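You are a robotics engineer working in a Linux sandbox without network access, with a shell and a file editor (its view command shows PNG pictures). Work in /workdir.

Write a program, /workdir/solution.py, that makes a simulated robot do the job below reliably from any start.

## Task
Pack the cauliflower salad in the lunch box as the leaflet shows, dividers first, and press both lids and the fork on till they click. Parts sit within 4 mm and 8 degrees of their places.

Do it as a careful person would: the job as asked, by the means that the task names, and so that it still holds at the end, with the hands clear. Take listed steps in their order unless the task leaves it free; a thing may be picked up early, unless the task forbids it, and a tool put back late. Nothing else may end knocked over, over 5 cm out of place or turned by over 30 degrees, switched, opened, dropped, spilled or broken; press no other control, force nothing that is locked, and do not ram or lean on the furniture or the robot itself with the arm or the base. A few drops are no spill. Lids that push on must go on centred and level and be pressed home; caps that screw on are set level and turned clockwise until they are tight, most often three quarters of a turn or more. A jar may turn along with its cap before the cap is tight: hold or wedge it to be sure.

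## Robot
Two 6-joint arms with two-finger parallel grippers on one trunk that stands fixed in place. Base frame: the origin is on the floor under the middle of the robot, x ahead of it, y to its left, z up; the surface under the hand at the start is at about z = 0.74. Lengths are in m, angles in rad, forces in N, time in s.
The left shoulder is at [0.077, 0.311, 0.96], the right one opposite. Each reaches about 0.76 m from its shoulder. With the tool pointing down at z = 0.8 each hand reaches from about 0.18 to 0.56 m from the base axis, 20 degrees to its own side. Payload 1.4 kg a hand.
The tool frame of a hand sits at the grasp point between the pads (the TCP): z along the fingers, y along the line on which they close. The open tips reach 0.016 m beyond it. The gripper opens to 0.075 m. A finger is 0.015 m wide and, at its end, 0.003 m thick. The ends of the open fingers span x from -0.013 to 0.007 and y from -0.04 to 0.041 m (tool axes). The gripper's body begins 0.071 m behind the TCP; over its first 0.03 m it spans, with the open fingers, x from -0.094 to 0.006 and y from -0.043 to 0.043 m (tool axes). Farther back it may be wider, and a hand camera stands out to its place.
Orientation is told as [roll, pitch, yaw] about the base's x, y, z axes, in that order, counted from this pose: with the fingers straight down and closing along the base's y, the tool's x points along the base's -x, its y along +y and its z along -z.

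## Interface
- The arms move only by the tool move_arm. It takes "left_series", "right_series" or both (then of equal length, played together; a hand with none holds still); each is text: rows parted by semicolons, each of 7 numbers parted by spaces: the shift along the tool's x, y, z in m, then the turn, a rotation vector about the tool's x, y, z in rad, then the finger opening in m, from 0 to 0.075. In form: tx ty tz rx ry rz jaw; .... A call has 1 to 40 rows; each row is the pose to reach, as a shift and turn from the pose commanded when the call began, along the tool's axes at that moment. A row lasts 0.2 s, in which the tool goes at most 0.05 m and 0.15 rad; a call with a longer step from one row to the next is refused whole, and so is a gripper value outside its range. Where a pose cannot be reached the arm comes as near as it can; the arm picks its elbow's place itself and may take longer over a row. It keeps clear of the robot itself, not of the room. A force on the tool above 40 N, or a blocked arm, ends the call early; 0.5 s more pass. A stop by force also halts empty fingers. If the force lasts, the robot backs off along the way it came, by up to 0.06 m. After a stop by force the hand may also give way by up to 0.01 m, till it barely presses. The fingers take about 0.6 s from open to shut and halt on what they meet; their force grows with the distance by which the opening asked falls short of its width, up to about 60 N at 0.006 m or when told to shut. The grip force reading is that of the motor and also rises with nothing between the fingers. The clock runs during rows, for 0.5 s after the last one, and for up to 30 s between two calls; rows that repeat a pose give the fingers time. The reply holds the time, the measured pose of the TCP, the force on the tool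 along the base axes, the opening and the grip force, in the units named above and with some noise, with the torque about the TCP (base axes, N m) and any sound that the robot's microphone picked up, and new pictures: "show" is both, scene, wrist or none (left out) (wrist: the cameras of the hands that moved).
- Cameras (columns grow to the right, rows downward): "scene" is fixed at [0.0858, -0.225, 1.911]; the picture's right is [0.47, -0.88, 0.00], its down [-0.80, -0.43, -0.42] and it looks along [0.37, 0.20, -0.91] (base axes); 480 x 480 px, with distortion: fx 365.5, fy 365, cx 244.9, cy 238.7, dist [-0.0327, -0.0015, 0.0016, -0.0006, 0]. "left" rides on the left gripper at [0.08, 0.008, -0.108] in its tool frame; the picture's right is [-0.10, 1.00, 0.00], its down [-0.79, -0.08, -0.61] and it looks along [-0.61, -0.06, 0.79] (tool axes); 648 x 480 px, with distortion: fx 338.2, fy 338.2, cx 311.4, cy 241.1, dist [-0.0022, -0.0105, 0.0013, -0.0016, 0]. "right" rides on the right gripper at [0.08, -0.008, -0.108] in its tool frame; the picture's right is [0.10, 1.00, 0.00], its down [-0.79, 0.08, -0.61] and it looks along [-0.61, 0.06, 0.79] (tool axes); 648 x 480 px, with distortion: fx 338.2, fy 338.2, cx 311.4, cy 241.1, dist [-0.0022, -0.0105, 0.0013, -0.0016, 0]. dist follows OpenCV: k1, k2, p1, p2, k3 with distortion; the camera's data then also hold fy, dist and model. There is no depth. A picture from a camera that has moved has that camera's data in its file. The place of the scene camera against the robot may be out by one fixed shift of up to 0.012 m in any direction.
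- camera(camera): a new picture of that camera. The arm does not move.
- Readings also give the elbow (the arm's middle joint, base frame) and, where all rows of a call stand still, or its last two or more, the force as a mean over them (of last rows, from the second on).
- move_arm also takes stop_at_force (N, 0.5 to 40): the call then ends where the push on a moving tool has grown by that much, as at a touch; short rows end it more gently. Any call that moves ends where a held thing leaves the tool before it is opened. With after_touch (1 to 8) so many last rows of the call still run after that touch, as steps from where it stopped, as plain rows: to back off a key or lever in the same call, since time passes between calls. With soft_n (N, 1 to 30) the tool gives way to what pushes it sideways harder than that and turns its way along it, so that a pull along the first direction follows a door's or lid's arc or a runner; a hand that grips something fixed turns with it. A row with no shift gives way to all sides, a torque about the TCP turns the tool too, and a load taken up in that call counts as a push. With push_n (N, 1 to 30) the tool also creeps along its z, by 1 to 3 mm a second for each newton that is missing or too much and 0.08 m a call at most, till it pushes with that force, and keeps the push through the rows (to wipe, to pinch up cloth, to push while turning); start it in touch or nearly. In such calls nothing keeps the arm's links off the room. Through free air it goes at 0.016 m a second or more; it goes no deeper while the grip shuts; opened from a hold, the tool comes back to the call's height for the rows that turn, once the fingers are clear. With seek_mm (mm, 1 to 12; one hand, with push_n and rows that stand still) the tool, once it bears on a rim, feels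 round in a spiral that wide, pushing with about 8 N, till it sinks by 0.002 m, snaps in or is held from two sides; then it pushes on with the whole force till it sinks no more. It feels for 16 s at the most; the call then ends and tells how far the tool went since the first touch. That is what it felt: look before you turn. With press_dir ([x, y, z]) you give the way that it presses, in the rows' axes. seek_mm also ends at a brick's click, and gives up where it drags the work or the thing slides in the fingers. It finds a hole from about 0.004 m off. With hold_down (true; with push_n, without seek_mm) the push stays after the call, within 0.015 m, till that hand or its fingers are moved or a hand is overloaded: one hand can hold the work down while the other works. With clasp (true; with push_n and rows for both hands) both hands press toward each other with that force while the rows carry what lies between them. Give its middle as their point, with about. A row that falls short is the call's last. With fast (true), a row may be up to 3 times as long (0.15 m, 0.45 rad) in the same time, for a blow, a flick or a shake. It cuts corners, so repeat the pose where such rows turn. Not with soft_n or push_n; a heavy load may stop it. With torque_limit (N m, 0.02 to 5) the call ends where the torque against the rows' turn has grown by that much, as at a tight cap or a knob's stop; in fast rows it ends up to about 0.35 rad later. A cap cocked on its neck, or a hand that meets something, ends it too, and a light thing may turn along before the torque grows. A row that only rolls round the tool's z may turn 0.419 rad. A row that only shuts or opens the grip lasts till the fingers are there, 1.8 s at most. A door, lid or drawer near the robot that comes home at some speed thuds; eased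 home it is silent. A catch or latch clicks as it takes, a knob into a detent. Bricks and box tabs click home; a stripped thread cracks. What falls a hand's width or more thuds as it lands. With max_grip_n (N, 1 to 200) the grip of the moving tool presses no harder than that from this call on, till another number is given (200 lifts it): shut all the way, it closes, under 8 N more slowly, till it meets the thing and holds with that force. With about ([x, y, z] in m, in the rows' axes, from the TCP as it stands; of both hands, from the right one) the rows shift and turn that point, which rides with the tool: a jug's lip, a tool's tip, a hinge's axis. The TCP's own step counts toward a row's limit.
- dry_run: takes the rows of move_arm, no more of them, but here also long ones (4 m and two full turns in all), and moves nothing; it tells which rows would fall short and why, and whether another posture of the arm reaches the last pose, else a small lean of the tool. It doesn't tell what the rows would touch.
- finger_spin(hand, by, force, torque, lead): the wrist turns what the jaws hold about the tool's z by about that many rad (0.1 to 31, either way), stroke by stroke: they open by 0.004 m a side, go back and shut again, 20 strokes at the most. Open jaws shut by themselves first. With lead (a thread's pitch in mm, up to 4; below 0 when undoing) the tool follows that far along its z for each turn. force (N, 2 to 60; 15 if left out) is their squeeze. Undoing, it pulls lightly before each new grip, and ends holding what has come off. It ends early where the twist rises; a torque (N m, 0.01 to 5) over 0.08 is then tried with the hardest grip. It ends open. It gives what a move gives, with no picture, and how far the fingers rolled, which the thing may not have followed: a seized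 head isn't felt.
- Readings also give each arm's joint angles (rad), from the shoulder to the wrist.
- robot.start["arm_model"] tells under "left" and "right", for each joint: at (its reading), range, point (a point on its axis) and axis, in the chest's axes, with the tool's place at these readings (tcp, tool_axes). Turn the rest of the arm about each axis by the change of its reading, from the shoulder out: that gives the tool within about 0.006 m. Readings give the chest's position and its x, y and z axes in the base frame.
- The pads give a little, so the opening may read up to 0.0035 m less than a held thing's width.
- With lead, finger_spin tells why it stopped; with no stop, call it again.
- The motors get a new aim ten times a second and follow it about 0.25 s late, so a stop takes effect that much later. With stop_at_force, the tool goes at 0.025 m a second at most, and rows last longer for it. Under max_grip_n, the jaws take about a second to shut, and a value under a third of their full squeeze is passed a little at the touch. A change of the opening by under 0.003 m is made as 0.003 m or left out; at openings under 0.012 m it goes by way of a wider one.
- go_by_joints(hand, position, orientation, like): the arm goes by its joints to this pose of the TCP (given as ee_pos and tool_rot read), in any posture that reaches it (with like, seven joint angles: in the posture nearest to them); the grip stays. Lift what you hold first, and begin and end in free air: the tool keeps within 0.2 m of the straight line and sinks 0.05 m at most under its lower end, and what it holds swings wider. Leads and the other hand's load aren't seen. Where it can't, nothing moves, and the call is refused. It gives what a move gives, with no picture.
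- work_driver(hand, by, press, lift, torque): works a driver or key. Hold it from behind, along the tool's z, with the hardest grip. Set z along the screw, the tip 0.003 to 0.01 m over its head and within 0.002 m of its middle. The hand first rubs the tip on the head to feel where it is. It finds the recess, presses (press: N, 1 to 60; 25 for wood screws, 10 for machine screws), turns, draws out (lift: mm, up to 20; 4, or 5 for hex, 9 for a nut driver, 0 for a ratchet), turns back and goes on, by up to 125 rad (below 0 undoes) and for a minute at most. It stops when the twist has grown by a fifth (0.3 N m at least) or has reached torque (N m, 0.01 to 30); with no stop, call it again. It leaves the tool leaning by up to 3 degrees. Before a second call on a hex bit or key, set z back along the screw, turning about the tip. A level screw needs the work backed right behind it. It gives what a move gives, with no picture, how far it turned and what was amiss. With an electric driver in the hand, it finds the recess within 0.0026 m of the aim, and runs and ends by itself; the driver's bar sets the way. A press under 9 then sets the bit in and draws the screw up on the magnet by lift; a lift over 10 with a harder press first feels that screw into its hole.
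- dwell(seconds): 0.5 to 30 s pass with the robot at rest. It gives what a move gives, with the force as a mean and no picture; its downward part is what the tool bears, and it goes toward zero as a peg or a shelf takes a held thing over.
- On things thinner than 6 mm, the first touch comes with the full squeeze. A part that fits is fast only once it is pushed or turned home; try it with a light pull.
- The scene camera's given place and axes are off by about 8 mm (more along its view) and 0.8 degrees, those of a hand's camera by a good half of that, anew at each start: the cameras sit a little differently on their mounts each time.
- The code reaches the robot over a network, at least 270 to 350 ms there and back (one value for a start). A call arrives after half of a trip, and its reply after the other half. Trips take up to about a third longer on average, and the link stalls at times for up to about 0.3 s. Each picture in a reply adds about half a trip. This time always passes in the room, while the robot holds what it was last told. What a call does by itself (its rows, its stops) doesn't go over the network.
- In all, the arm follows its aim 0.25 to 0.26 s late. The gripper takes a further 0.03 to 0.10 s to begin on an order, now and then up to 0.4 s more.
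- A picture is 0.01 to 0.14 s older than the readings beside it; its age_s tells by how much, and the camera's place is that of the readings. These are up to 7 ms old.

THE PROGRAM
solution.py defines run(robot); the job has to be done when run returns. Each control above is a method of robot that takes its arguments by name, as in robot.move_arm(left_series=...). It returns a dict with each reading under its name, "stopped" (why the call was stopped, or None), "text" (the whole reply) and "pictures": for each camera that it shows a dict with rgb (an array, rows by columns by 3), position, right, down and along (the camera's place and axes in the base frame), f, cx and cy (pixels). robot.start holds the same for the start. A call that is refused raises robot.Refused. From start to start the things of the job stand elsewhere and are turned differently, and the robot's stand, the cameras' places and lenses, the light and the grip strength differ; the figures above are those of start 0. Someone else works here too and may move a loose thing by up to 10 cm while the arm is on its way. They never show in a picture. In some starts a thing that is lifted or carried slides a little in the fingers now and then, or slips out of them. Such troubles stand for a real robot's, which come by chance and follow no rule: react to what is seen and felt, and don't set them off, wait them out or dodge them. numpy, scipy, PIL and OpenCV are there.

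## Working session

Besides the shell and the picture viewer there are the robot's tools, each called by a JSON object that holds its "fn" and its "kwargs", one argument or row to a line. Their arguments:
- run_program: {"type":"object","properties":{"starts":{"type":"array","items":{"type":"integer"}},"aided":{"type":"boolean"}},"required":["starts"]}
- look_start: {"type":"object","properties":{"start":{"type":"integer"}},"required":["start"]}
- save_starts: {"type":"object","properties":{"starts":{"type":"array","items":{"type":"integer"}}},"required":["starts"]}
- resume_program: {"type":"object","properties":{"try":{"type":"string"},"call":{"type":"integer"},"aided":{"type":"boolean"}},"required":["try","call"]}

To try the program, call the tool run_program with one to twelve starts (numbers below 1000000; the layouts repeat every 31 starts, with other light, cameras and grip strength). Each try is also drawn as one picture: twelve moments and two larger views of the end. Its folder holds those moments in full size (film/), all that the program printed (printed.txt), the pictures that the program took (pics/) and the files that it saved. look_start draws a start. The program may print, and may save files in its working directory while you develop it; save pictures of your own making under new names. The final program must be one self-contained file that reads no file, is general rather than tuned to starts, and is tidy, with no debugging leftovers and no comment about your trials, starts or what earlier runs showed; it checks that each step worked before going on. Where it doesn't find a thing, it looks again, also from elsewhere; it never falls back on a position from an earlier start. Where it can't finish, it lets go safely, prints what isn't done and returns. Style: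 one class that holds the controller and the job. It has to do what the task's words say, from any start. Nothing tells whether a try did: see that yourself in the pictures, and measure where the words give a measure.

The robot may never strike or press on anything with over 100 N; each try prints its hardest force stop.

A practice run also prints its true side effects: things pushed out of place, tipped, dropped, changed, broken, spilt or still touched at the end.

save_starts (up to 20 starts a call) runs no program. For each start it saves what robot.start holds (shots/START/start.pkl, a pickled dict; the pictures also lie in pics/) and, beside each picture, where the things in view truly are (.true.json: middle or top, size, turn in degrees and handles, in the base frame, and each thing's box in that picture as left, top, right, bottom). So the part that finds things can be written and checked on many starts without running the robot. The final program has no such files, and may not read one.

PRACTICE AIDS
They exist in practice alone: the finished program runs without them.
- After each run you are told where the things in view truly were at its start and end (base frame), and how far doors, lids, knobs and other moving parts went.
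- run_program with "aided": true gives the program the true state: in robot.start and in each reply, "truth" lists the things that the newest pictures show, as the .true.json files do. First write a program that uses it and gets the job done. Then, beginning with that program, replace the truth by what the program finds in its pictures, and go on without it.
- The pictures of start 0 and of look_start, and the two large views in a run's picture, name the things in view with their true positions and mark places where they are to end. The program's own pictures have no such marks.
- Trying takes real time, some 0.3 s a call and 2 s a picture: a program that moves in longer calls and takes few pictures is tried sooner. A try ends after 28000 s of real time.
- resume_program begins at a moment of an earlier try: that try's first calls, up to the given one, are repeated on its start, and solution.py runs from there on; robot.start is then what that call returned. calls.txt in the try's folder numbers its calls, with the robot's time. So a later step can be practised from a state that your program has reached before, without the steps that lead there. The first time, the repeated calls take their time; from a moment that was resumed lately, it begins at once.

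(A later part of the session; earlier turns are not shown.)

{"fn": "run_program", "kwargs": {
  "starts": [129,131],
  "aided": true
}}

```text
start 129: the program ran to its end; ended at 453 s after 142 calls; force stops 0; side effects: lunch pot on the floor; lunch pot lid on the floor; picture: runs/047_start129/film.png
truly, at the start (base frame, m): lunch box middle [0.445, -0.113, 0.765], turned -89.0 degrees; divider middle [0.304, -0.336, 0.767], turned -80.0 degrees; divider middle [0.347, -0.328, 0.767], turned -80.0 degrees; raw floret middle [0.434, 0.432, 0.757], turned -111.0 degrees; raw floret middle [0.485, 0.097, 0.757], turned -23.0 degrees; raw floret middle [0.567, 0.428, 0.757], turned -31.0 degrees; raw floret middle [0.585, 0.348, 0.765], turned 93.0 degrees; raw floret middle [0.498, 0.257, 0.765], turned 98.0 degrees; raw floret middle [0.605, 0.267, 0.765], turned -140.0 degrees; cucumber chunk middle [0.401, 0.219, 0.76], turned -81.0 degrees; cucumber chunk middle [0.32, 0.434, 0.752], turned -177.0 degrees; cucumber chunk middle [0.4, 0.064, 0.752], turned 63.0 degrees; sweet corn cup middle [0.309, 0.003, 0.759], turned -121.0 degrees; dressing pot middle [0.318, 0.221, 0.758], turned -123.0 degrees; dressing pot lid middle [0.323, 0.321, 0.746], turned -53.0 degrees; lunch box lid middle [0.51, -0.488, 0.754], turned 80.0 degrees
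truly, at the end (base frame, m): lunch box middle [0.445, -0.113, 0.765], turned -89.0 degrees; divider middle [0.304, -0.336, 0.767], turned -80.0 degrees; divider middle [0.347, -0.328, 0.767], turned -80.0 degrees; raw floret middle [0.434, 0.432, 0.757], turned -111.0 degrees; raw floret middle [0.485, 0.097, 0.757], turned -23.0 degrees; raw floret middle [0.567, 0.428, 0.757], turned -31.0 degrees; raw floret middle [0.462, 0.324, 0.765], turned 82.0 degrees; raw floret middle [0.36, 0.251, 0.765], turned 87.0 degrees; raw floret middle [0.467, 0.241, 0.765], turned -151.0 degrees; cucumber chunk middle [0.268, 0.226, 0.76], turned -91.0 degrees; cucumber chunk middle [0.32, 0.434, 0.752], turned -177.0 degrees; cucumber chunk middle [0.4, 0.064, 0.752], turned 63.0 degrees; sweet corn cup middle [0.309, 0.003, 0.759], turned -121.0 degrees; lunch box lid middle [0.51, -0.488, 0.754], turned 80.0 degrees; picnic fork middle [0.37, 0.159, 0.754], turned 179.0 degrees; divider rack middle [0.326, -0.332, 0.748], turned -80.0 degrees
54 SURVEY
73   missing [] unsure ['floret']
73 PICK fork [ 0.308 -0.16 ] left TURN
76   confirm fork 1 sc0.72 seen0.96 d [-1.0, -0.9, -1.8] e[-0.8, -0.5, -2.0] t177/0
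83   down [-1.4, 1.9, -1.0] [-0.0, 1.6, -0.6] att [-99.0, 40.0, 0.0] F [-1.0, 2.0, 4.0]
89   down [-2.1, -0.6, -1.0] [0.0, 1.2, 0.1] att [90.0, -63.0, -0.0] F [-5.0, -3.0, 3.0]
91   part None [-1.5, -5.3, 7.8] [ 3.94  0.88 -1.1 ] 13.0
93   part None [-1.1, -12.0, 25.0] [5.58 3.95 5.  ] 13.5
95   part None [-2.1, -2.2, -0.8] [0.05 1.24 3.36] 13.2
98 TURN True
98 STUDY fork [0.46 0.26]
104   admit [('fork', 0.73), ('fork', 0.44), ('fork', 0.43), ('fork', 0.39), ('fork', 0.35)] [('fork', '')]
104   studied [0.0, 0.1, 0.1, 0.12, 0.13, 0.11, 0.12, 0.0, 0.0, 0.0, 0.0, 0.01] 
104 PICK fork [0.459 0.243] left TURN
106   confirm fork 1 sc0.88 seen0.79 d [-1.8, -0.5, 0.9] e[0.5, 1.6, -0.2] t179/180
113   down [-0.7, 0.4, -0.8] [-0.3, -0.6, 0.6] att [90.0, -22.0, 0.0] F [0.0, -0.0, 2.0]
120   down [-0.2, 0.6, -2.1] [0.2, 0.2, -0.3] att [0.0, 83.0, 0.0] F [-4.0, 1.0, 5.0]
122   part None [4.7, -0.4, 10.3] [ 0.42  0.96 -4.51] 13.5
124   part None [35.2, -4.3, 34.5] [-1.82  1.68  5.1 ] 13.5
   ! 126 move_arm ['heard: thud, thud, thud']
126   part None [-1.6, 0.0, -1.3] [-6.97  1.65  0.99] 13.2
129 TURN True
129 STUDY fork [0.48 0.16]
135   admit [('fork', 0.54), ('fork', 0.39)] [('fork', '')]
135   studied [0.24, 0.06, 0.39, 0.27, 0.28, 0.26, 0.22, 0.17, 0.13, 0.13, 0.05, 0.07] 
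135 TURN False
135 STUDY fork [0.4   0.158]
141   admit [('fork', 0.66), ('fork', 0.42), ('fork', 0.33), ('fork', 0.33), ('fork', 0.31)] []
141   studied [0.0, 0.11, 0.31, 0.26, 0.2, 0.19, 0.17, 0.05, 0.0, 0.05, 0.0, 0.02]

start 131: the program ran to its end; ended at 536 s after 171 calls; force stops 2, the hardest at 86 N; side effects: none; picture: runs/047_start131/film.png
truly, at the start (base frame, m): lunch box middle [0.553, 0.072, 0.765], turned -90.0 degrees; divider middle [0.412, -0.215, 0.767], turned -103.0 degrees; divider middle [0.455, -0.224, 0.767], turned -103.0 degrees; raw floret middle [0.522, 0.484, 0.765], turned -90.0 degrees; raw floret middle [0.704, 0.39, 0.765], turned 101.0 degrees; raw floret middle [0.673, 0.483, 0.765], turned 4.0 degrees; raw floret middle [0.442, 0.569, 0.757], turned 85.0 degrees; raw floret middle [0.591, 0.583, 0.757], turned -68.0 degrees; raw floret middle [0.48, 0.232, 0.757], turned -24.0 degrees; cucumber chunk middle [0.497, 0.418, 0.76], turned -10.0 degrees; cucumber chunk middle [0.462, 0.502, 0.752], turned 157.0 degrees; cucumber chunk middle [0.593, 0.255, 0.752], turned -61.0 degrees; sweet corn cup middle [0.402, 0.234, 0.759], turned 11.0 degrees; dressing pot middle [0.423, 0.397, 0.758], turned 93.0 degrees; dressing pot lid middle [0.362, 0.516, 0.746], turned -149.0 degrees; lunch box lid middle [0.642, -0.276, 0.754], turned -89.0 degrees
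truly, at the end (base frame, m): lunch box middle [0.553, 0.072, 0.765], turned -90.0 degrees; divider middle [0.412, -0.215, 0.767], turned -103.0 degrees; divider middle [0.455, -0.224, 0.767], turned -103.0 degrees; raw floret middle [0.522, 0.484, 0.765], turned -90.0 degrees; raw floret middle [0.704, 0.39, 0.765], turned 101.0 degrees; raw floret middle [0.673, 0.483, 0.765], turned 4.0 degrees; raw floret middle [0.442, 0.569, 0.757], turned 85.0 degrees; raw floret middle [0.591, 0.583, 0.757], turned -68.0 degrees; raw floret middle [0.48, 0.232, 0.757], turned -24.0 degrees; cucumber chunk middle [0.497, 0.418, 0.76], turned -10.0 degrees; cucumber chunk middle [0.462, 0.502, 0.752], turned 157.0 degrees; cucumber chunk middle [0.593, 0.255, 0.752], turned -61.0 degrees; sweet corn cup middle [0.402, 0.234, 0.759], turned 11.0 degrees; dressing pot middle [0.423, 0.397, 0.758], turned 93.0 degrees; dressing pot lid middle [0.362, 0.516, 0.746], turned -149.0 degrees; lunch box lid middle [0.642, -0.276, 0.754], turned -89.0 degrees
k 1 sc0.94 seen0.84 d [-0.5, 0.7, -0.3] 
81   down [-0.2, -0.3, 0.7] [0.5, 0.0, -0.2] att [-124.0, -22.0, -1.0] F [0.0, -0.0, 2.0]
89   down [-1.0, 0.3, -2.4] [0.3, 0.8, -0.2] att [-90.0, 83.0, 0.0] F [0.0, -0.0, 3.0]
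91   part None [2.7, -5.2, 11.2] [-0.89 -2.23 -2.78] 13.4
93   part None [8.8, -30.8, 38.3] [-5.64  0.88  8.51] 13.4
95   part None [26.1, -91.3, 56.5] [-5.05 -5.25 17.98] 13.7
   ! 97 move_arm ['stopped in row 2 (left hand): the force on the tool passed its limit at 62 N (the readings are from after the stop); the commanded pose is now the measured one']
100 TURN True
100 STUDY fork [0.376 0.   ]
106   admit [('fork', 0.92), ('fork', 0.34), ('fork', 0.3), ('fork', 0.27)] [('fork', '')]
106   studied [0.09, 0.03, 0.1, 0.1, 0.08, 0.12, 0.1, 0.0, 0.01, 0.0, 0.02, 0.0] 
106 PICK fork [ 0.4  -0.07] right TURN
109   confirm fork 1 sc0.67 seen0.96 d [-0.5, 0.3, -1.0] 
115   down [-0.5, 0.5, 0.7] [1.0, 0.9, 0.6] att [80.0, 30.0, 0.0] F [0.0, -0.0, 3.0]
122   down [-0.1, 0.9, 2.2] [0.1, -0.1, 0.1] att [-90.0, -74.0, 0.0] F [-3.0, 1.0, 3.0]
124   part None [0.5, 3.8, 8.8] [-0.25  2.09 -1.97] 13.0
126   part None [1.0, 9.2, 20.2] [ 5.3  -2.89  1.78] 13.2
128   part None [-0.7, -0.6, 3.7] [-7.12 -1.66  2.5 ] 13.2
131 TURN True
131 STUDY fork [ 0.516 -0.16 ]
137   admit [('fork', 0.8), ('fork', 0.48), ('fork', 0.45), ('fork', 0.48), ('fork', 0.17), ('fork', 0.5)] [('fork', '')]
137   studied [0.23, 0.5, 0.46, 0.47, 0.43, 0.44, 0.44, 0.19, 0.19, 0.22, 0.17, 0.19] 
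137 PICK fork [ 0.515 -0.143] right TURN
139   confirm fork 1 sc0.91 seen0.81 d [-0.2, -0.3, 1.2] 
147   down [-1.2, 0.0, -1.0] [-0.1, 0.4, 0.2] att [-87.0, -22.0, 6.0] F [-1.0, 1.0, 2.0]
154   down [-0.5, -0.2, -1.5] [-0.1, 0.1, -0.4] att [90.0, 83.0, -0.0] F [-1.0, 1.0, 4.0]
156   part None [3.5, 5.8, 12.6] [-1.29  1.86 -3.08] 13.4
158   part None [8.7, 31.6, 37.0] [-4.81 -1.04  8.02] 13.4
   ! 160 move_arm ['stopped in row 18 (right hand): the force on the tool passed its limit at 86 N (the readings are from after the stop); the commanded pose is now the measured one']
162   part stopped in row 18 (right hand): the force on the tool passed its limit at 86 N (the readings are from after the stop); the commanded pose is now the measured one [9.9, 33.7, 7.6] [-0.61 -0.4   0.09] 0.0
163 TURN True
163 STUDY fork [0.376 0.   ]
170   admit [('fork', 0.78), ('fork', 0.36), ('fork', 0.32), ('fork', 0.25)] [('fork', '')]
170   studied [0.09, 0.01, 0.1, 0.07, 0.08, 0.07, 0.07, 0.0, 0.0, 0.0, 0.0, 0.0]
```

```bash
cd /workdir/dev && ls src && wc -l src/*.py && grep -n "turn_over" -r src sol_*.py devrun.py | head -20
```

```text
a_base.py
b_pics.py
c_things.py
d_ctrl.py
e_find.py
f_plan.py
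g_job.py
   308 src/a_base.py
   309 src/b_pics.py
   238 src/c_things.py
   417 src/d_ctrl.py
   219 src/e_find.py
   395 src/f_plan.py
   165 src/g_job.py
  2051 total
src/g_job.py:34:        if kind is FORK and tilt_of(thing.pose) > 2.5 and self.turn_over(thing):
src/f_plan.py:287:    def turn_over(self, thing):
sol_turn.py:15:        s.say('TURN',s.turn_over(t));s.study(t);s.save()
```

```bash
cd /workdir/dev && cat src/g_job.py
```

```text
    # ------------------------------------------------------------------------------ the job

    def misplacement(self, thing, index):
        """How far a thing is from a place, as a share of the 4 mm and 8 degrees that are allowed.
        A divider is judged by its ends, which have to be between the ribs."""
        kind = thing.kind
        gap = inverse(self.seat(kind, index)) @ thing.pose
        turns = np.abs((yaw_of(gap) - np.array(kind.turns) + np.pi) % (2 * np.pi) - np.pi)
        turn = 0 if len(turns) > 2 else turns.min()
        x, y, z = apply(gap, UP[None] * kind.height / 2)[0]
        away = abs(y) + turn * PLATE_BODY.half[0] if kind is DIVIDER else np.hypot(x, y)
        return max(away / 0.004, (z - kind.height / 2) / 0.005, np.hypot(tilt_of(gap), turn) / np.radians(8))

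    def next_move(self, kind):
        """The thing to be packed next and the number of its place. What lies amiss in the box comes
        first, and places at the walls come before those in the middle."""
        own = self.of_kind(kind)
        free = [i for i in range(len(kind.places)) if i not in [thing.place for thing in own]]
        loose = [thing for thing in own if thing.place is None]
        moves = [(thing, i) for thing in loose if self.in_box(middle_of(thing)) for i in free]
        if moves:
            return min(moves, key=lambda move: (kind.places[move[1]][0, 3] == 0,
                                                length(self.seat(kind, move[1])[:3, 3] - middle_of(move[0]))))
        return min(loose, key=lambda thing: thing.tries + length(middle_of(thing) - self.box[:3, 3])), free[0]

    def advance(self, thing, index):
        """Brings a thing one step nearer to its place: by a push if that is enough, else in the fingers."""
        kind, boxed, self.clicked = thing.kind, self.in_box(middle_of(thing)), False
        amiss = self.misplacement(thing, index)
        if not kind.press and amiss < self.allowance(thing):
            thing.place, thing.fast = index, kind is DIVIDER
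            return
        if kind is FORK and tilt_of(thing.pose) > 2.5 and self.turn_over(thing):
            return
        leg = self.plan(thing, index)
        pushable = kind is CUCUMBER and boxed and tilt_of(thing.pose) < 0.06
        if pushable and (not leg or amiss < 4 and thing.tries < 8) and self.slide(thing, index, self.side_strokes):
            return
        if leg:
            self.carry(thing, index, leg)
        elif kind.press and amiss < 1.2:
            self.fasten(thing, index)
        elif kind.free and amiss < 0.9:     # within the tolerance, and there is no sure way to do better
            thing.place, thing.tries = index, max(thing.tries, 5)
        else:
            if boxed and kind.free:
                self.free_up(thing, index)
            thing.sure, thing.tries = False, thing.tries + 1

    def free_up(self, thing, index):
        """Helps the fingers to get at a thing in the box. A neighbour is taken out again, or the thing
        is drawn into the open, which may tip an upright floret and is a last resort for that."""
        if thing.kind is CUCUMBER and thing.tries % 10 < 8 and self.slide(thing, index, self.top_strokes):
            return
        others = [other for other in self.of_kind(thing.kind) if other is not thing and self.in_box(middle_of(other))]
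        for other in sorted(others, key=lambda other: length(middle_of(other) - middle_of(thing))):
            leg = length(middle_of(other) - middle_of(thing)) < 0.08 and self.plan(other, None)
            if leg:
                other.place = None
                self.carry(other, None, leg)
                return
        if has_fallen(thing) or thing.tries > 4:
            self.slide(thing, index, self.top_strokes)

    def carry(self, thing, index, leg):
        """Carries a thing along one leg, and checks how it has come to rest."""
        kind, boxed, fallen = thing.kind, self.in_box(middle_of(thing)), has_fallen(thing)
        meant = thing.pose @ leg.turn @ leg.hold
        picked = self.pick(thing, leg)
        thing.tries += bool(boxed or not picked)
        if not picked:
            self.shunned.append(meant)
            return
        arm, offers = leg.arm, 1 if leg.spot is not None else 5 if kind is DIVIDER else 2
        if not any(arm.held and self.put(arm, leg.spot, index) for _ in range(offers)):
            thing.tries += 1
            if arm.held:
                self.let_go(arm)
        elif leg.spot is not None:
            thing.sure = not fallen and self.confirm(thing, [self.look(arm)])
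        elif kind.press:
            self.fasten(thing, index)
        else:
            view, thing.place = self.look(arm), index
            if not (self.follow_box(view) and self.confirm(thing, [view]) and self.misplacement(thing, index) < 0.6):
                self.inspect([thing])
            if kind is DIVIDER and thing.place is not None:
                thing.fast, thing.pose = True, self.seat(kind, index)

    def fasten(self, thing, index):
        """Presses home a thing that lies on its place, unless it has clicked already."""
        thing.place = index
        if not self.clicked and (thing.kind is not FORK or self.inspect([thing])):
            self.press(thing)
        if self.clicked:
            thing.fast, thing.sure, thing.pose = True, True, self.seat(thing.kind, index)
        else:
            thing.place, thing.sure = None, False

    @staticmethod
    def allowance(thing):
        """The misplacement that passes. It leaves room for errors of measurement, less after each try."""
        return min(0.72 + 0.04 * thing.tries, 1.0)

    def inspect(self, things):
        """Measures packed things from three sides; those that are amiss count as loose again."""
        views = self.look_around(np.mean([middle_of(thing) for thing in things], 0))
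        for thing in things:
            thing.sure = self.confirm(thing, views, 0.03)
            if thing.sure and thing.kind in (FLORET, FORK):     # one that has fallen over looks much the same
                pose = self.examine(thing.kind, thing.pose, views, self.screens(thing)).pose
                if tilt_of(pose) > (0.5 if thing.kind is FLORET else min(0.3 + 0.1 * thing.tries, 0.8)):
                    thing.pose = pose
            if not thing.sure or self.misplacement(thing, thing.place) > self.allowance(thing):
                thing.place = None
        return all(thing.place is not None for thing in things)

    def pack(self, kind):
        for _ in range(10 * len(kind.places) + 10):
            own = self.of_kind(kind)
            doubtful = [thing for thing in self.things
                        if not thing.sure and (thing.kind is kind or self.in_box(middle_of(thing)))]
            if self.missing(kind):
                self.survey()
                if self.missing(kind):
                    raise RuntimeError(f"a {kind.name} was not found")
            elif doubtful:
                self.study(doubtful[0])
            elif any(thing.place is None for thing in own):
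                self.advance(*self.next_move(kind))
            elif not kind.free or self.inspect(own):
                return
        raise RuntimeError(f"a {kind.name} is not in its place")

    def prepare(self):
        self.locate_box()
        for arm in (self.right, self.left):
            self.calibrate(arm)
        self.sightings = []
        self.survey()

    def review(self):
        """Measures the loose food once more before the lid shuts it in, and repacks what has shifted."""
        for kind in (FLORET, CUCUMBER):
            for thing in self.of_kind(kind):
                thing.tries = max(thing.tries, 2)
            self.pack(kind)

    def work(self):
        try:
            self.prepare()
            for kind in STEPS:
                if kind is BOX_LID:
                    self.review()
                self.pack(kind)
        except (RuntimeError, ValueError, IndexError, cv2.error, self.robot.Refused) as trouble:
            print("Stopped:", trouble)
        for arm in self.arms:
            if arm.held:
                self.let_go(arm)
            self.park(arm)
        undone = [kind.name for kind in STEPS
                  if sum(thing.place is not None for thing in self.of_kind(kind)) < len(kind.places)]
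        print("Not done: " + ", ".join(undone) if undone else "The lunch box is packed and shut, with the fork on it.")
```

```bash
cd /workdir/dev && cat src/f_plan.py | head -330
```

```text
    # ------------------------------------------------------------------------------ planning

    def seat(self, kind, index):
        """The pose that a thing is to have in the end. The pot's lid goes where the pot stands."""
        pose = self.box @ kind.places[index]
        if kind is POT_LID:
            pose[:2, 3] = apply(self.of_kind(POT)[0].pose, POT.height * UP[None])[0, :2]
        return pose

    def appraise(self, arm, tools, jaw, blocks):
        """What it costs to work at each tool pose with this opening; infinite where it cannot be done,
        and more where the work has failed before."""
        room = np.minimum(self.reach(arm, tools), self.reach(arm, raised(tools, HOVER)))
        cost, ok = np.full(room.shape, np.inf), (room > 0) & (np.abs(tools[..., 2, 1]) < 0.9)
        free = np.concatenate([self.clearance(arm, batch, hand_points(jaw), blocks, 0.007)
                               for batch in np.array_split(tools[ok], 1 + ok.sum() // 1000)])
        slant = np.arccos(np.clip(-tools[ok][:, 2, 2], -1, 1))
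        cost[ok] = (np.where(free > -0.001, ((0.007 - free) / 0.004) ** 2, np.inf) + ramp(room[ok], 0.2, 0)
                    + 1.5 * np.maximum(slant - 0.35, 0)
                    + 4 * ramp(slant, 0.55, 0.95) * self.in_box(tools[ok][:, :3, 3]))
        for tool in self.shunned:
            alike = ramp((tools[..., :3, :3] * tool[:3, :3]).sum((-1, -2)), 2.4, 2.9)
            cost += alike * (length(tools[..., :3, 3] - tool[:3, 3]) < 0.015)
        return cost

    def cheapest(self, arm, thing, pose, grips, give=NO_SLACK, shove=NO_SLACK):
        """For each grip the least cost of having a thing at a pose, and the shove, turn and slack that
        give it. A steep slack is only for a thing that was taken lying even steeper."""
        turns = frame(about(2, np.array(thing.kind.turns)))
        variants = (shove.poses[:, None, None] @ turns[:, None] @ give.poses).reshape(-1, 4, 4)
        extra = (shove.cost[:, None] + np.tile(give.cost, len(turns))).reshape(-1, 1)
        extra = np.where(variants[:, 2, 2:3] < np.minimum(0.6, -grips[:, 2, 2]), np.inf, extra)
        blocks = thickened(self.obstacles(thing), apply(pose, UP[None] * thing.kind.height / 2)[0])
        cost = self.appraise(arm, (pose @ variants)[:, None] @ grips, thing.kind.width + 0.004, blocks) + extra
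        return cost.min(0), variants[cost.argmin(0)]

    def leeway(self, thing, index):
        """How the fingers may move a thing that is hard to get at as they take it: in the box they
        shove it toward its place, and on the lid they roll the fork."""
        if index is None or not self.in_box(middle_of(thing)):
            return NO_SLACK
        if thing.kind is FORK:
            return FORK.slacks[0]
        way = unit((self.seat(thing.kind, index)[:3, 3] - middle_of(thing)) * (1, 1, 0)) @ thing.pose[:3, :3]
        return Record(poses=frame(pos=np.outer(thing.kind.shoves, way)), cost=500 * np.array(thing.kind.shoves))

    def spots(self, thing, count=8):
        """Free and level places on the table for a thing: first those that both arms reach best, and
        last those where the work has failed before."""
        low, high = self.board[:2, 3] + TABLE_LOW + 0.015, self.board[:2, 3] + TABLE_HIGH - 0.015
        yaws = np.arange(4) * np.pi / 2 if len(thing.kind.turns) <= 2 else [0]
        x, y, yaw = grid(np.arange(low[0], high[0], 0.02), np.arange(-0.4, 0.4, 0.02), yaws).T
        poses = frame(about(2, yaw), np.c_[x, y, 0 * x + TABLE + 0.01])
        points = apply(poses, thing.kind.edges * (1, 1, 0))
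        height, step = self.ground(points)
        blocks = [block for block in self.obstacles(thing) if block.half[2] > BOARD.half[2] or block.half[0] < 0.1]
        room = nearest(points, blocks + [solid(self.box, BOX_SIZE)], 0.05).min(1)
        usable = ((points[..., :2] > low) & (points[..., :2] < high)).all((1, 2)) & (room > 0.012)
        usable &= (np.ptp(height, axis=1) == 0) & (step.min(1) > 0.006)
        poses[:, 2, 3] = height[:, 0]
        rank = np.max([length(poses[:, :3, 3] - shoulder) for shoulder in SHOULDER.values()], 0) - 2 * room
        for tool in self.shunned:
            rank += 0.1 * (length(poses[:, :2, 3] - tool[:2, 3]) < 0.045)
        chosen = []
        for i in np.nonzero(usable)[0][np.argsort(rank[usable])]:
            if all(np.hypot(x[i] - x[j], y[i] - y[j]) > 0.05 or yaw[i] != yaw[j] for j in chosen):
                chosen.append(i)
            if len(chosen) == count * len(yaws):
                break
        return poses[chosen]

    def plan(self, thing, index):
        """The cheapest first leg toward a place in the box: straight there, or to a spot on the table
        from which either hand takes the thing anew. With no place given, a leg to such a spot.
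        None if there is no way."""
        kind = thing.kind
        ways = kind.fallen_holds if kind.fallen_holds and has_fallen(thing) else kind.holds
        grips, own = ways.poses, ways.cost
        takes = [self.cheapest(arm, thing, thing.pose, grips, shove=self.leeway(thing, index)) for arm in self.arms]
        leaves = [0 * own if index is None else
                  self.cheapest(arm, thing, self.seat(kind, index), grips, kind.slacks[index])[0] for arm in self.arms]

        def legs(spot, ends, rest):
            for arm, (take, turns), end in zip(self.arms, takes, ends):
                i = np.argmin(own + take + end)
                yield Record(arm=arm, hold=grips[i], turn=turns[i], spot=spot, cost=own[i] + take[i] + end[i] + rest)

        best = min(legs(None, leaves, np.inf if index is None else 0), key=lambda leg: leg.cost)
        least = RELAY + min((own + take).min() for take, _ in takes) + min((own + leave).min() for leave in leaves)
        for spot in self.spots(thing) if kind is not DIVIDER else ():
            if best.cost > least + 0.1:
                there = [self.cheapest(arm, thing, spot, grips, kind.table_slack)[0] for arm in self.arms]
                rest = RELAY + min((own + self.cheapest(arm, thing, spot, grips)[0] + leave).min()
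                                   for arm, leave in zip(self.arms, leaves))
                best = min(best, *legs(spot, there, rest), key=lambda leg: leg.cost)
        return best if np.isfinite(best.cost) else None

    def opening(self, thing, tool, width):
        """The opening that leaves the fingers as clear of the thing as of all that they open toward."""
        jaws = np.minimum(width + np.arange(0.004, 0.025, 0.001), OPEN)
        blocks = thickened(self.obstacles(thing), tool[:3, 3])
        points = apply(tool, np.array([hand_points(jaw) for jaw in jaws]))
        gaps = np.minimum(points[..., 2] - TABLE, nearest(points, blocks, 0.05))
        nearing = gaps < gaps[0] - 0.04 * (jaws - jaws[0])[:, None]
        return jaws[np.argmax(np.minimum((jaws - width) / 2, np.where(nearing, gaps, np.inf).min(1)))]

    # ------------------------------------------------------------------------------ taking and leaving

    def line_up(self, arm, goal, entry, lever):
        """Sinks to the entry height over a pose of the tool, a little aside if that is clearer of the
        rims on the way. Tells whether it got there."""
        asides = frame(pos=grid(*[np.linspace(-0.004, 0.004, 5)] * 2, [0]))
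        ways = asides[:, None] @ self.above(arm, goal, np.linspace(entry, max(entry, 0.04), 5))
        room = self.clearance(arm, ways, self.bulk(arm), thickened(self.obstacles(arm.held), goal[:3, 3]), 0.008)
        aside = asides[np.argmin(((0.008 - room) ** 2).sum(1) + 0.5 * length(asides[:, :3, 3]) ** 2)]
        for height in [height for height in (0.058, 0.035) if height > entry + 0.005] + [entry]:
            stage = aside @ self.above(arm, goal, height)
            self.creep(arm, stage, lever)
        if self.held_up(arm, stage) and self.creep(arm, stage, lever) and self.held_up(arm, stage):
            return False
        self.settle(arm, self.above(arm, goal, entry), lever)
        return True

    def lower(self, arm, goal, heights, lever):
        """Sinks through these heights over a pose unless it is held up. Tells how far above the pose the tool ends."""
        for stage in self.above(arm, goal, heights):
            self.creep(arm, stage, lever, free=False)
            if length(offset(self.tool(arm), stage)[:3]) > 0.0025:
                self.creep(arm, stage, lever, free=False)
            if self.tool(arm)[2, 3] > stage[2, 3] + 0.006:
                break
        return self.tool(arm)[2, 3] - goal[2, 3]

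    def pick(self, thing, leg):
        """Takes a thing up as planned. Tells whether it is in the hand."""
        arm, kind = leg.arm, thing.kind
        planned = thing.pose @ leg.turn @ leg.hold
        if not self.travel(arm, self.above(arm, planned, HOVER)):
            return False
        view = self.look(arm)
        if self.in_box(middle_of(thing)):
            self.follow_box(view)
        thing.sure = self.confirm(thing, [view])
        goal = thing.pose @ leg.turn @ leg.hold
        if not thing.sure or length(offset(goal, planned)[:3]) > 0.012 or self.reach(arm, goal) < -0.015:
            return False
        jaw = self.opening(thing, goal, kind.width)
        self.set_jaw(arm, jaw)
        down = self.line_up(arm, goal, 0.02, 0.04) and self.lower(arm, goal, (0.01, 0), 0.04) < 0.005
        if down:
            self.set_jaw(arm, 0, max_grip_n=kind.squeeze)
        if not down or abs(arm.width - kind.width) > 0.006:
            self.set_jaw(arm, jaw)
            self.rise(arm)
            thing.sure = False
            return False
        # The fingers centre the thing between them and turn it square to them.
        meant, thing.pose = inverse(leg.hold), thing.pose @ leg.turn
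        miss = offset(inverse(self.tool(arm)) @ thing.pose, meant) * (1, 0, 1, 0, 1, 0)
        arm.held, arm.grip = thing, inverse(moved(meant, miss))
        if kind is DIVIDER and not self.in_box(middle_of(thing)):
            self.room = self.room + carried(thing.pose, [RACK])
        self.rise(arm)
        return arm.held is not None

    def check_grip(self, arm, view):
        """Corrects where the held thing sits in the fingers. If it has swung round between them,
        that counts as a slip."""
        thing, tool, best = arm.held, self.tool(arm), None
        for swing in (0, 0.2, -0.2, 0.4, -0.4) if thing.kind is POT_LID else (0,):
            guess = tool @ frame(about(1, swing), PAD) @ frame(pos=-PAD) @ inverse(arm.grip)
            spread = [0.003, 0.0007, 0.003, 0.005, 0.03, 0.005]
            found = fit([view], guess, thing.kind.held_parts, spread, (20, 12, 6, 4), axes=tool[:3, :3])
            found.score = found.share * float(ramp(found.seen, 0.1, 0.3)) - 0.15 * bool(swing)
            best = found if best is None or found.score > best.score else best
        self.last_grip = best
        if best.score > 0.25:
            arm.slipped |= length(offset(best.pose @ arm.grip, tool)[3:]) > 0.15
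            arm.grip = inverse(best.pose) @ tool
        thing.pose = tool @ inverse(arm.grip)

    def put(self, arm, spot, index):
        """Sets the held thing down on a spot, or else at its place. Tells whether it did."""
        thing, kind, doubt = arm.held, arm.held.kind, True
        for _ in range(4):
            target, give = (self.seat(kind, index), kind.slacks[index]) if spot is None else (spot, kind.table_slack)
            cost, (variant,) = self.cheapest(arm, thing, target, arm.grip[None], give)
            planned = target @ variant @ arm.grip
            there = np.isfinite(cost[0]) and self.travel(arm, raised(planned, HOVER))
            if not np.isfinite(cost[0]) or not arm.held:
                return False
            if not there:
                self.shunned.append(planned)
                continue
            view = self.look(arm)
            self.check_grip(arm, view)
            if spot is None:
                if not self.follow_box(view) and doubt:
                    doubt = False
                    self.recover_box(self.other(arm))
                    if not arm.held:
                        return False
                    continue
                target = self.seat(kind, index)
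            if length(offset(target @ variant @ arm.grip, planned) * (1, 1, 1, 0.1, 0.1, 0.1)) < 0.012:
                return self.set_down(arm, target, variant, index if spot is None else None)
        return False

    def aim_over(self, arm, index, variant, lever, recheck):
        """Lines the held thing up over its place by sight."""
        thing, kind = arm.held, arm.held.kind
        for _ in range(3):
            view = self.look(arm)
            if recheck:
                self.check_grip(arm, view)
            seen, wanted = self.follow_box(view), raised(self.seat(kind, index) @ variant, kind.descent[0])
            miss = length((apply(thing.pose, kind.edges) - apply(wanted, kind.edges))[:, :2]).mean()
            if miss < 0.001 or not self.settle(arm, wanted @ arm.grip, lever) or not seen or arm.slipped:
                break

    def set_down(self, arm, target, variant, index):
        """Lowers the held thing and lets it go. If it is held up over its place, it is lifted and offered anew."""
        thing, kind = arm.held, arm.held.kind
        lever = length(apply(inverse(arm.grip), kind.edges)).max()
        nudges = kind.nudges if index is not None else [(0, 0)]
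        for tries, nudge in enumerate(nudges):
            pose = shift(*nudge, 0 if index is None else kind.rest) @ variant
            goal = target @ pose @ arm.grip
            if tries:
                tool = self.tool(arm)
                self.creep(arm, raised(tool, goal[2, 3] + kind.descent[0] + 0.003 - tool[2, 3]), lever, free=False)
            elif not self.line_up(arm, goal, kind.descent[0], lever):
                break
            if not arm.slipped and index is not None:
                self.aim_over(arm, index, pose, lever, tries > 0 or kind is DIVIDER)
                target = self.seat(kind, index)
                goal = target @ pose @ arm.grip
            short = 1 if arm.slipped else self.lower(arm, goal, kind.descent[1:], lever)
            if index is not None and not self.clicked and short < 0.011 and (short > 0.003 or kind.free):
                self.settle(arm, goal, lever, free=False)
                short = self.tool(arm)[2, 3] - goal[2, 3]
            home = short < (0.003 if kind.press and tries < len(nudges) - 1 else 0.005)
            if kind is FORK and index is not None:      # it would roll over on the lip of its clip
                home &= abs((self.tool(arm) - goal)[:3, 3] @ target[:3, 1]) < 0.002
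            if home and kind is POT_LID and index is not None and not arm.slipped and not self.clicked:
                self.check_grip(arm, self.look(arm))
                home = length((self.tool(arm) - goal)[:2, 3]) < 0.005
            if arm.slipped:
                break
            if home or self.clicked:
                self.release(arm)
                thing.pose = target @ level(0, 0, 0, yaw_of(variant))
                return True
        self.shunned.append(goal)
        self.rise(arm, max(target[2, 3] + HOVER - thing.pose[2, 3], 0.03) if arm.held else HOVER)
        return False

    def release(self, arm):
        """Opens the fingers, wider if the thing is tilted and needs room to right itself, and lifts them."""
        thing, tool, arm.held = arm.held, self.tool(arm), None
        width = max(arm.width + 0.001, thing.kind.width - 0.001)
        swing = 1.5 * thing.kind.height * abs(thing.pose[:2, 2] @ tool[:2, 1])
        self.set_jaw(arm, self.opening(thing, tool, width + swing))
        if arm.width < arm.jaw - 0.001:     # the fingers are wedged between walls, and would lift the box
            self.set_jaw(arm, (width + arm.width) / 2)
        self.rise(arm, plumb=abs(tool[2, 1]) < 0.3)

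    def set_aside(self, arm):
        """Leaves the held thing on a free spot of the table."""
        thing = arm.held
        for spot in self.spots(thing, 20):
            if not arm.held or self.put(arm, spot, None):
                break
        thing.sure = False

    def let_go(self, arm):
        """Frees the hand: on a free spot if there is one, else on whatever is below it."""
        self.set_aside(arm)
        if arm.held:
            start = self.tool(arm)
            path = line(start, raised(start, TABLE - arm.held.pose[2, 3]), step=0.005)
            self.drive(arm, path[np.logical_and.accumulate(self.reach(arm, path) > -0.02)], stop_at_force=12)
        if arm.held:
            self.release(arm)

    def turn_over(self, thing):
        """Turns the fork end over end: it is stood aslant on its tines, and then pivots between the
        fingertips as it is laid down. Tells whether there was a way."""
        share, spots, blocks = np.linspace(1, 0, 31), self.spots(thing), self.obstacles(thing)
        stands = frame(pos=np.outer(0.005 * (1 - share), UP)) @ slack(0.07, pitches=1.3 * share).poses
        heading, lean = grid((0, np.pi), np.arange(0.9, 1.46, 0.05)).T
        rots = attitude(heading, np.outer(share, lean * np.cos(heading)))
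        paths = frame(rots, apply(stands, np.array([[-0.055, 0, 0.003]])) - rots @ (0.012 * UP))
        grips, paths = inverse(stands[0]) @ paths[0], spots[:, None, None] @ paths
        costs = np.array([self.appraise(arm, paths[:, ::5], FORK.width, blocks).max(1)
                          + self.appraise(arm, thing.pose @ grips, FORK.width + 0.004, blocks) for arm in self.arms])
        if not np.isfinite(costs).any():
            return False
        side, spot, best = np.unravel_index(costs.argmin(), costs.shape)
        arm, path = self.arms[side], paths[spot, :, best]
        if not self.pick(thing, Record(arm=arm, hold=grips[best], turn=np.eye(4))):
            self.shunned.append(thing.pose @ grips[best])
        elif self.travel(arm, raised(path[0], 0.025)) and self.lower(arm, path[0], (0.01, 0), 0.1) < 0.01:
            self.drive(arm, path)
            thing.pose = spots[spot]
            if arm.held:
                self.release(arm)
        elif arm.held:
            self.shunned.append(path[0])
            self.let_go(arm)
        thing.sure = False
        return True

    def side_strokes(self, thing, index):
        """Paths on which the backs of the shut fingers push a thing toward its place, and their cost."""
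        way, gap = PUSHES[:, :3, 1], (self.seat(thing.kind, index) - thing.pose)[:3, 3] * (1, 1, 0)
        along = way @ gap
        side, miss = np.sign(along), length(gap - along[:, None] * way)
        stops = np.array([-0.004 * side, 0.4 * along, along, -0.001 * side]) - side * (thing.kind.width / 2 + 0.005)
        return frame(pos=top_of(thing) + stops[..., None] * way) @ PUSHES, np.where(miss < 0.0025, 1000 * miss, np.inf)

    def top_strokes(self, thing, index):
        """Paths on which a fingertip on top of a thing draws it into the open, or toward its place if it
        could not be taken there either, and their cost. One that may roll is touched behind its top."""
        ways = ring(0.028, 0)[::5] @ self.box[:3, :3].T
        room = nearest(middle_of(thing) + ways, self.obstacles(thing), 0.05)
        way, rolls, pose = ways[room.argmax()], thing.kind is FLORET or has_fallen(thing), thing.pose
        thing.pose = frame(pos=0.7 * way) @ pose
        helps = room.max() > 0.015 and (rolls or self.plan(thing, index))
```

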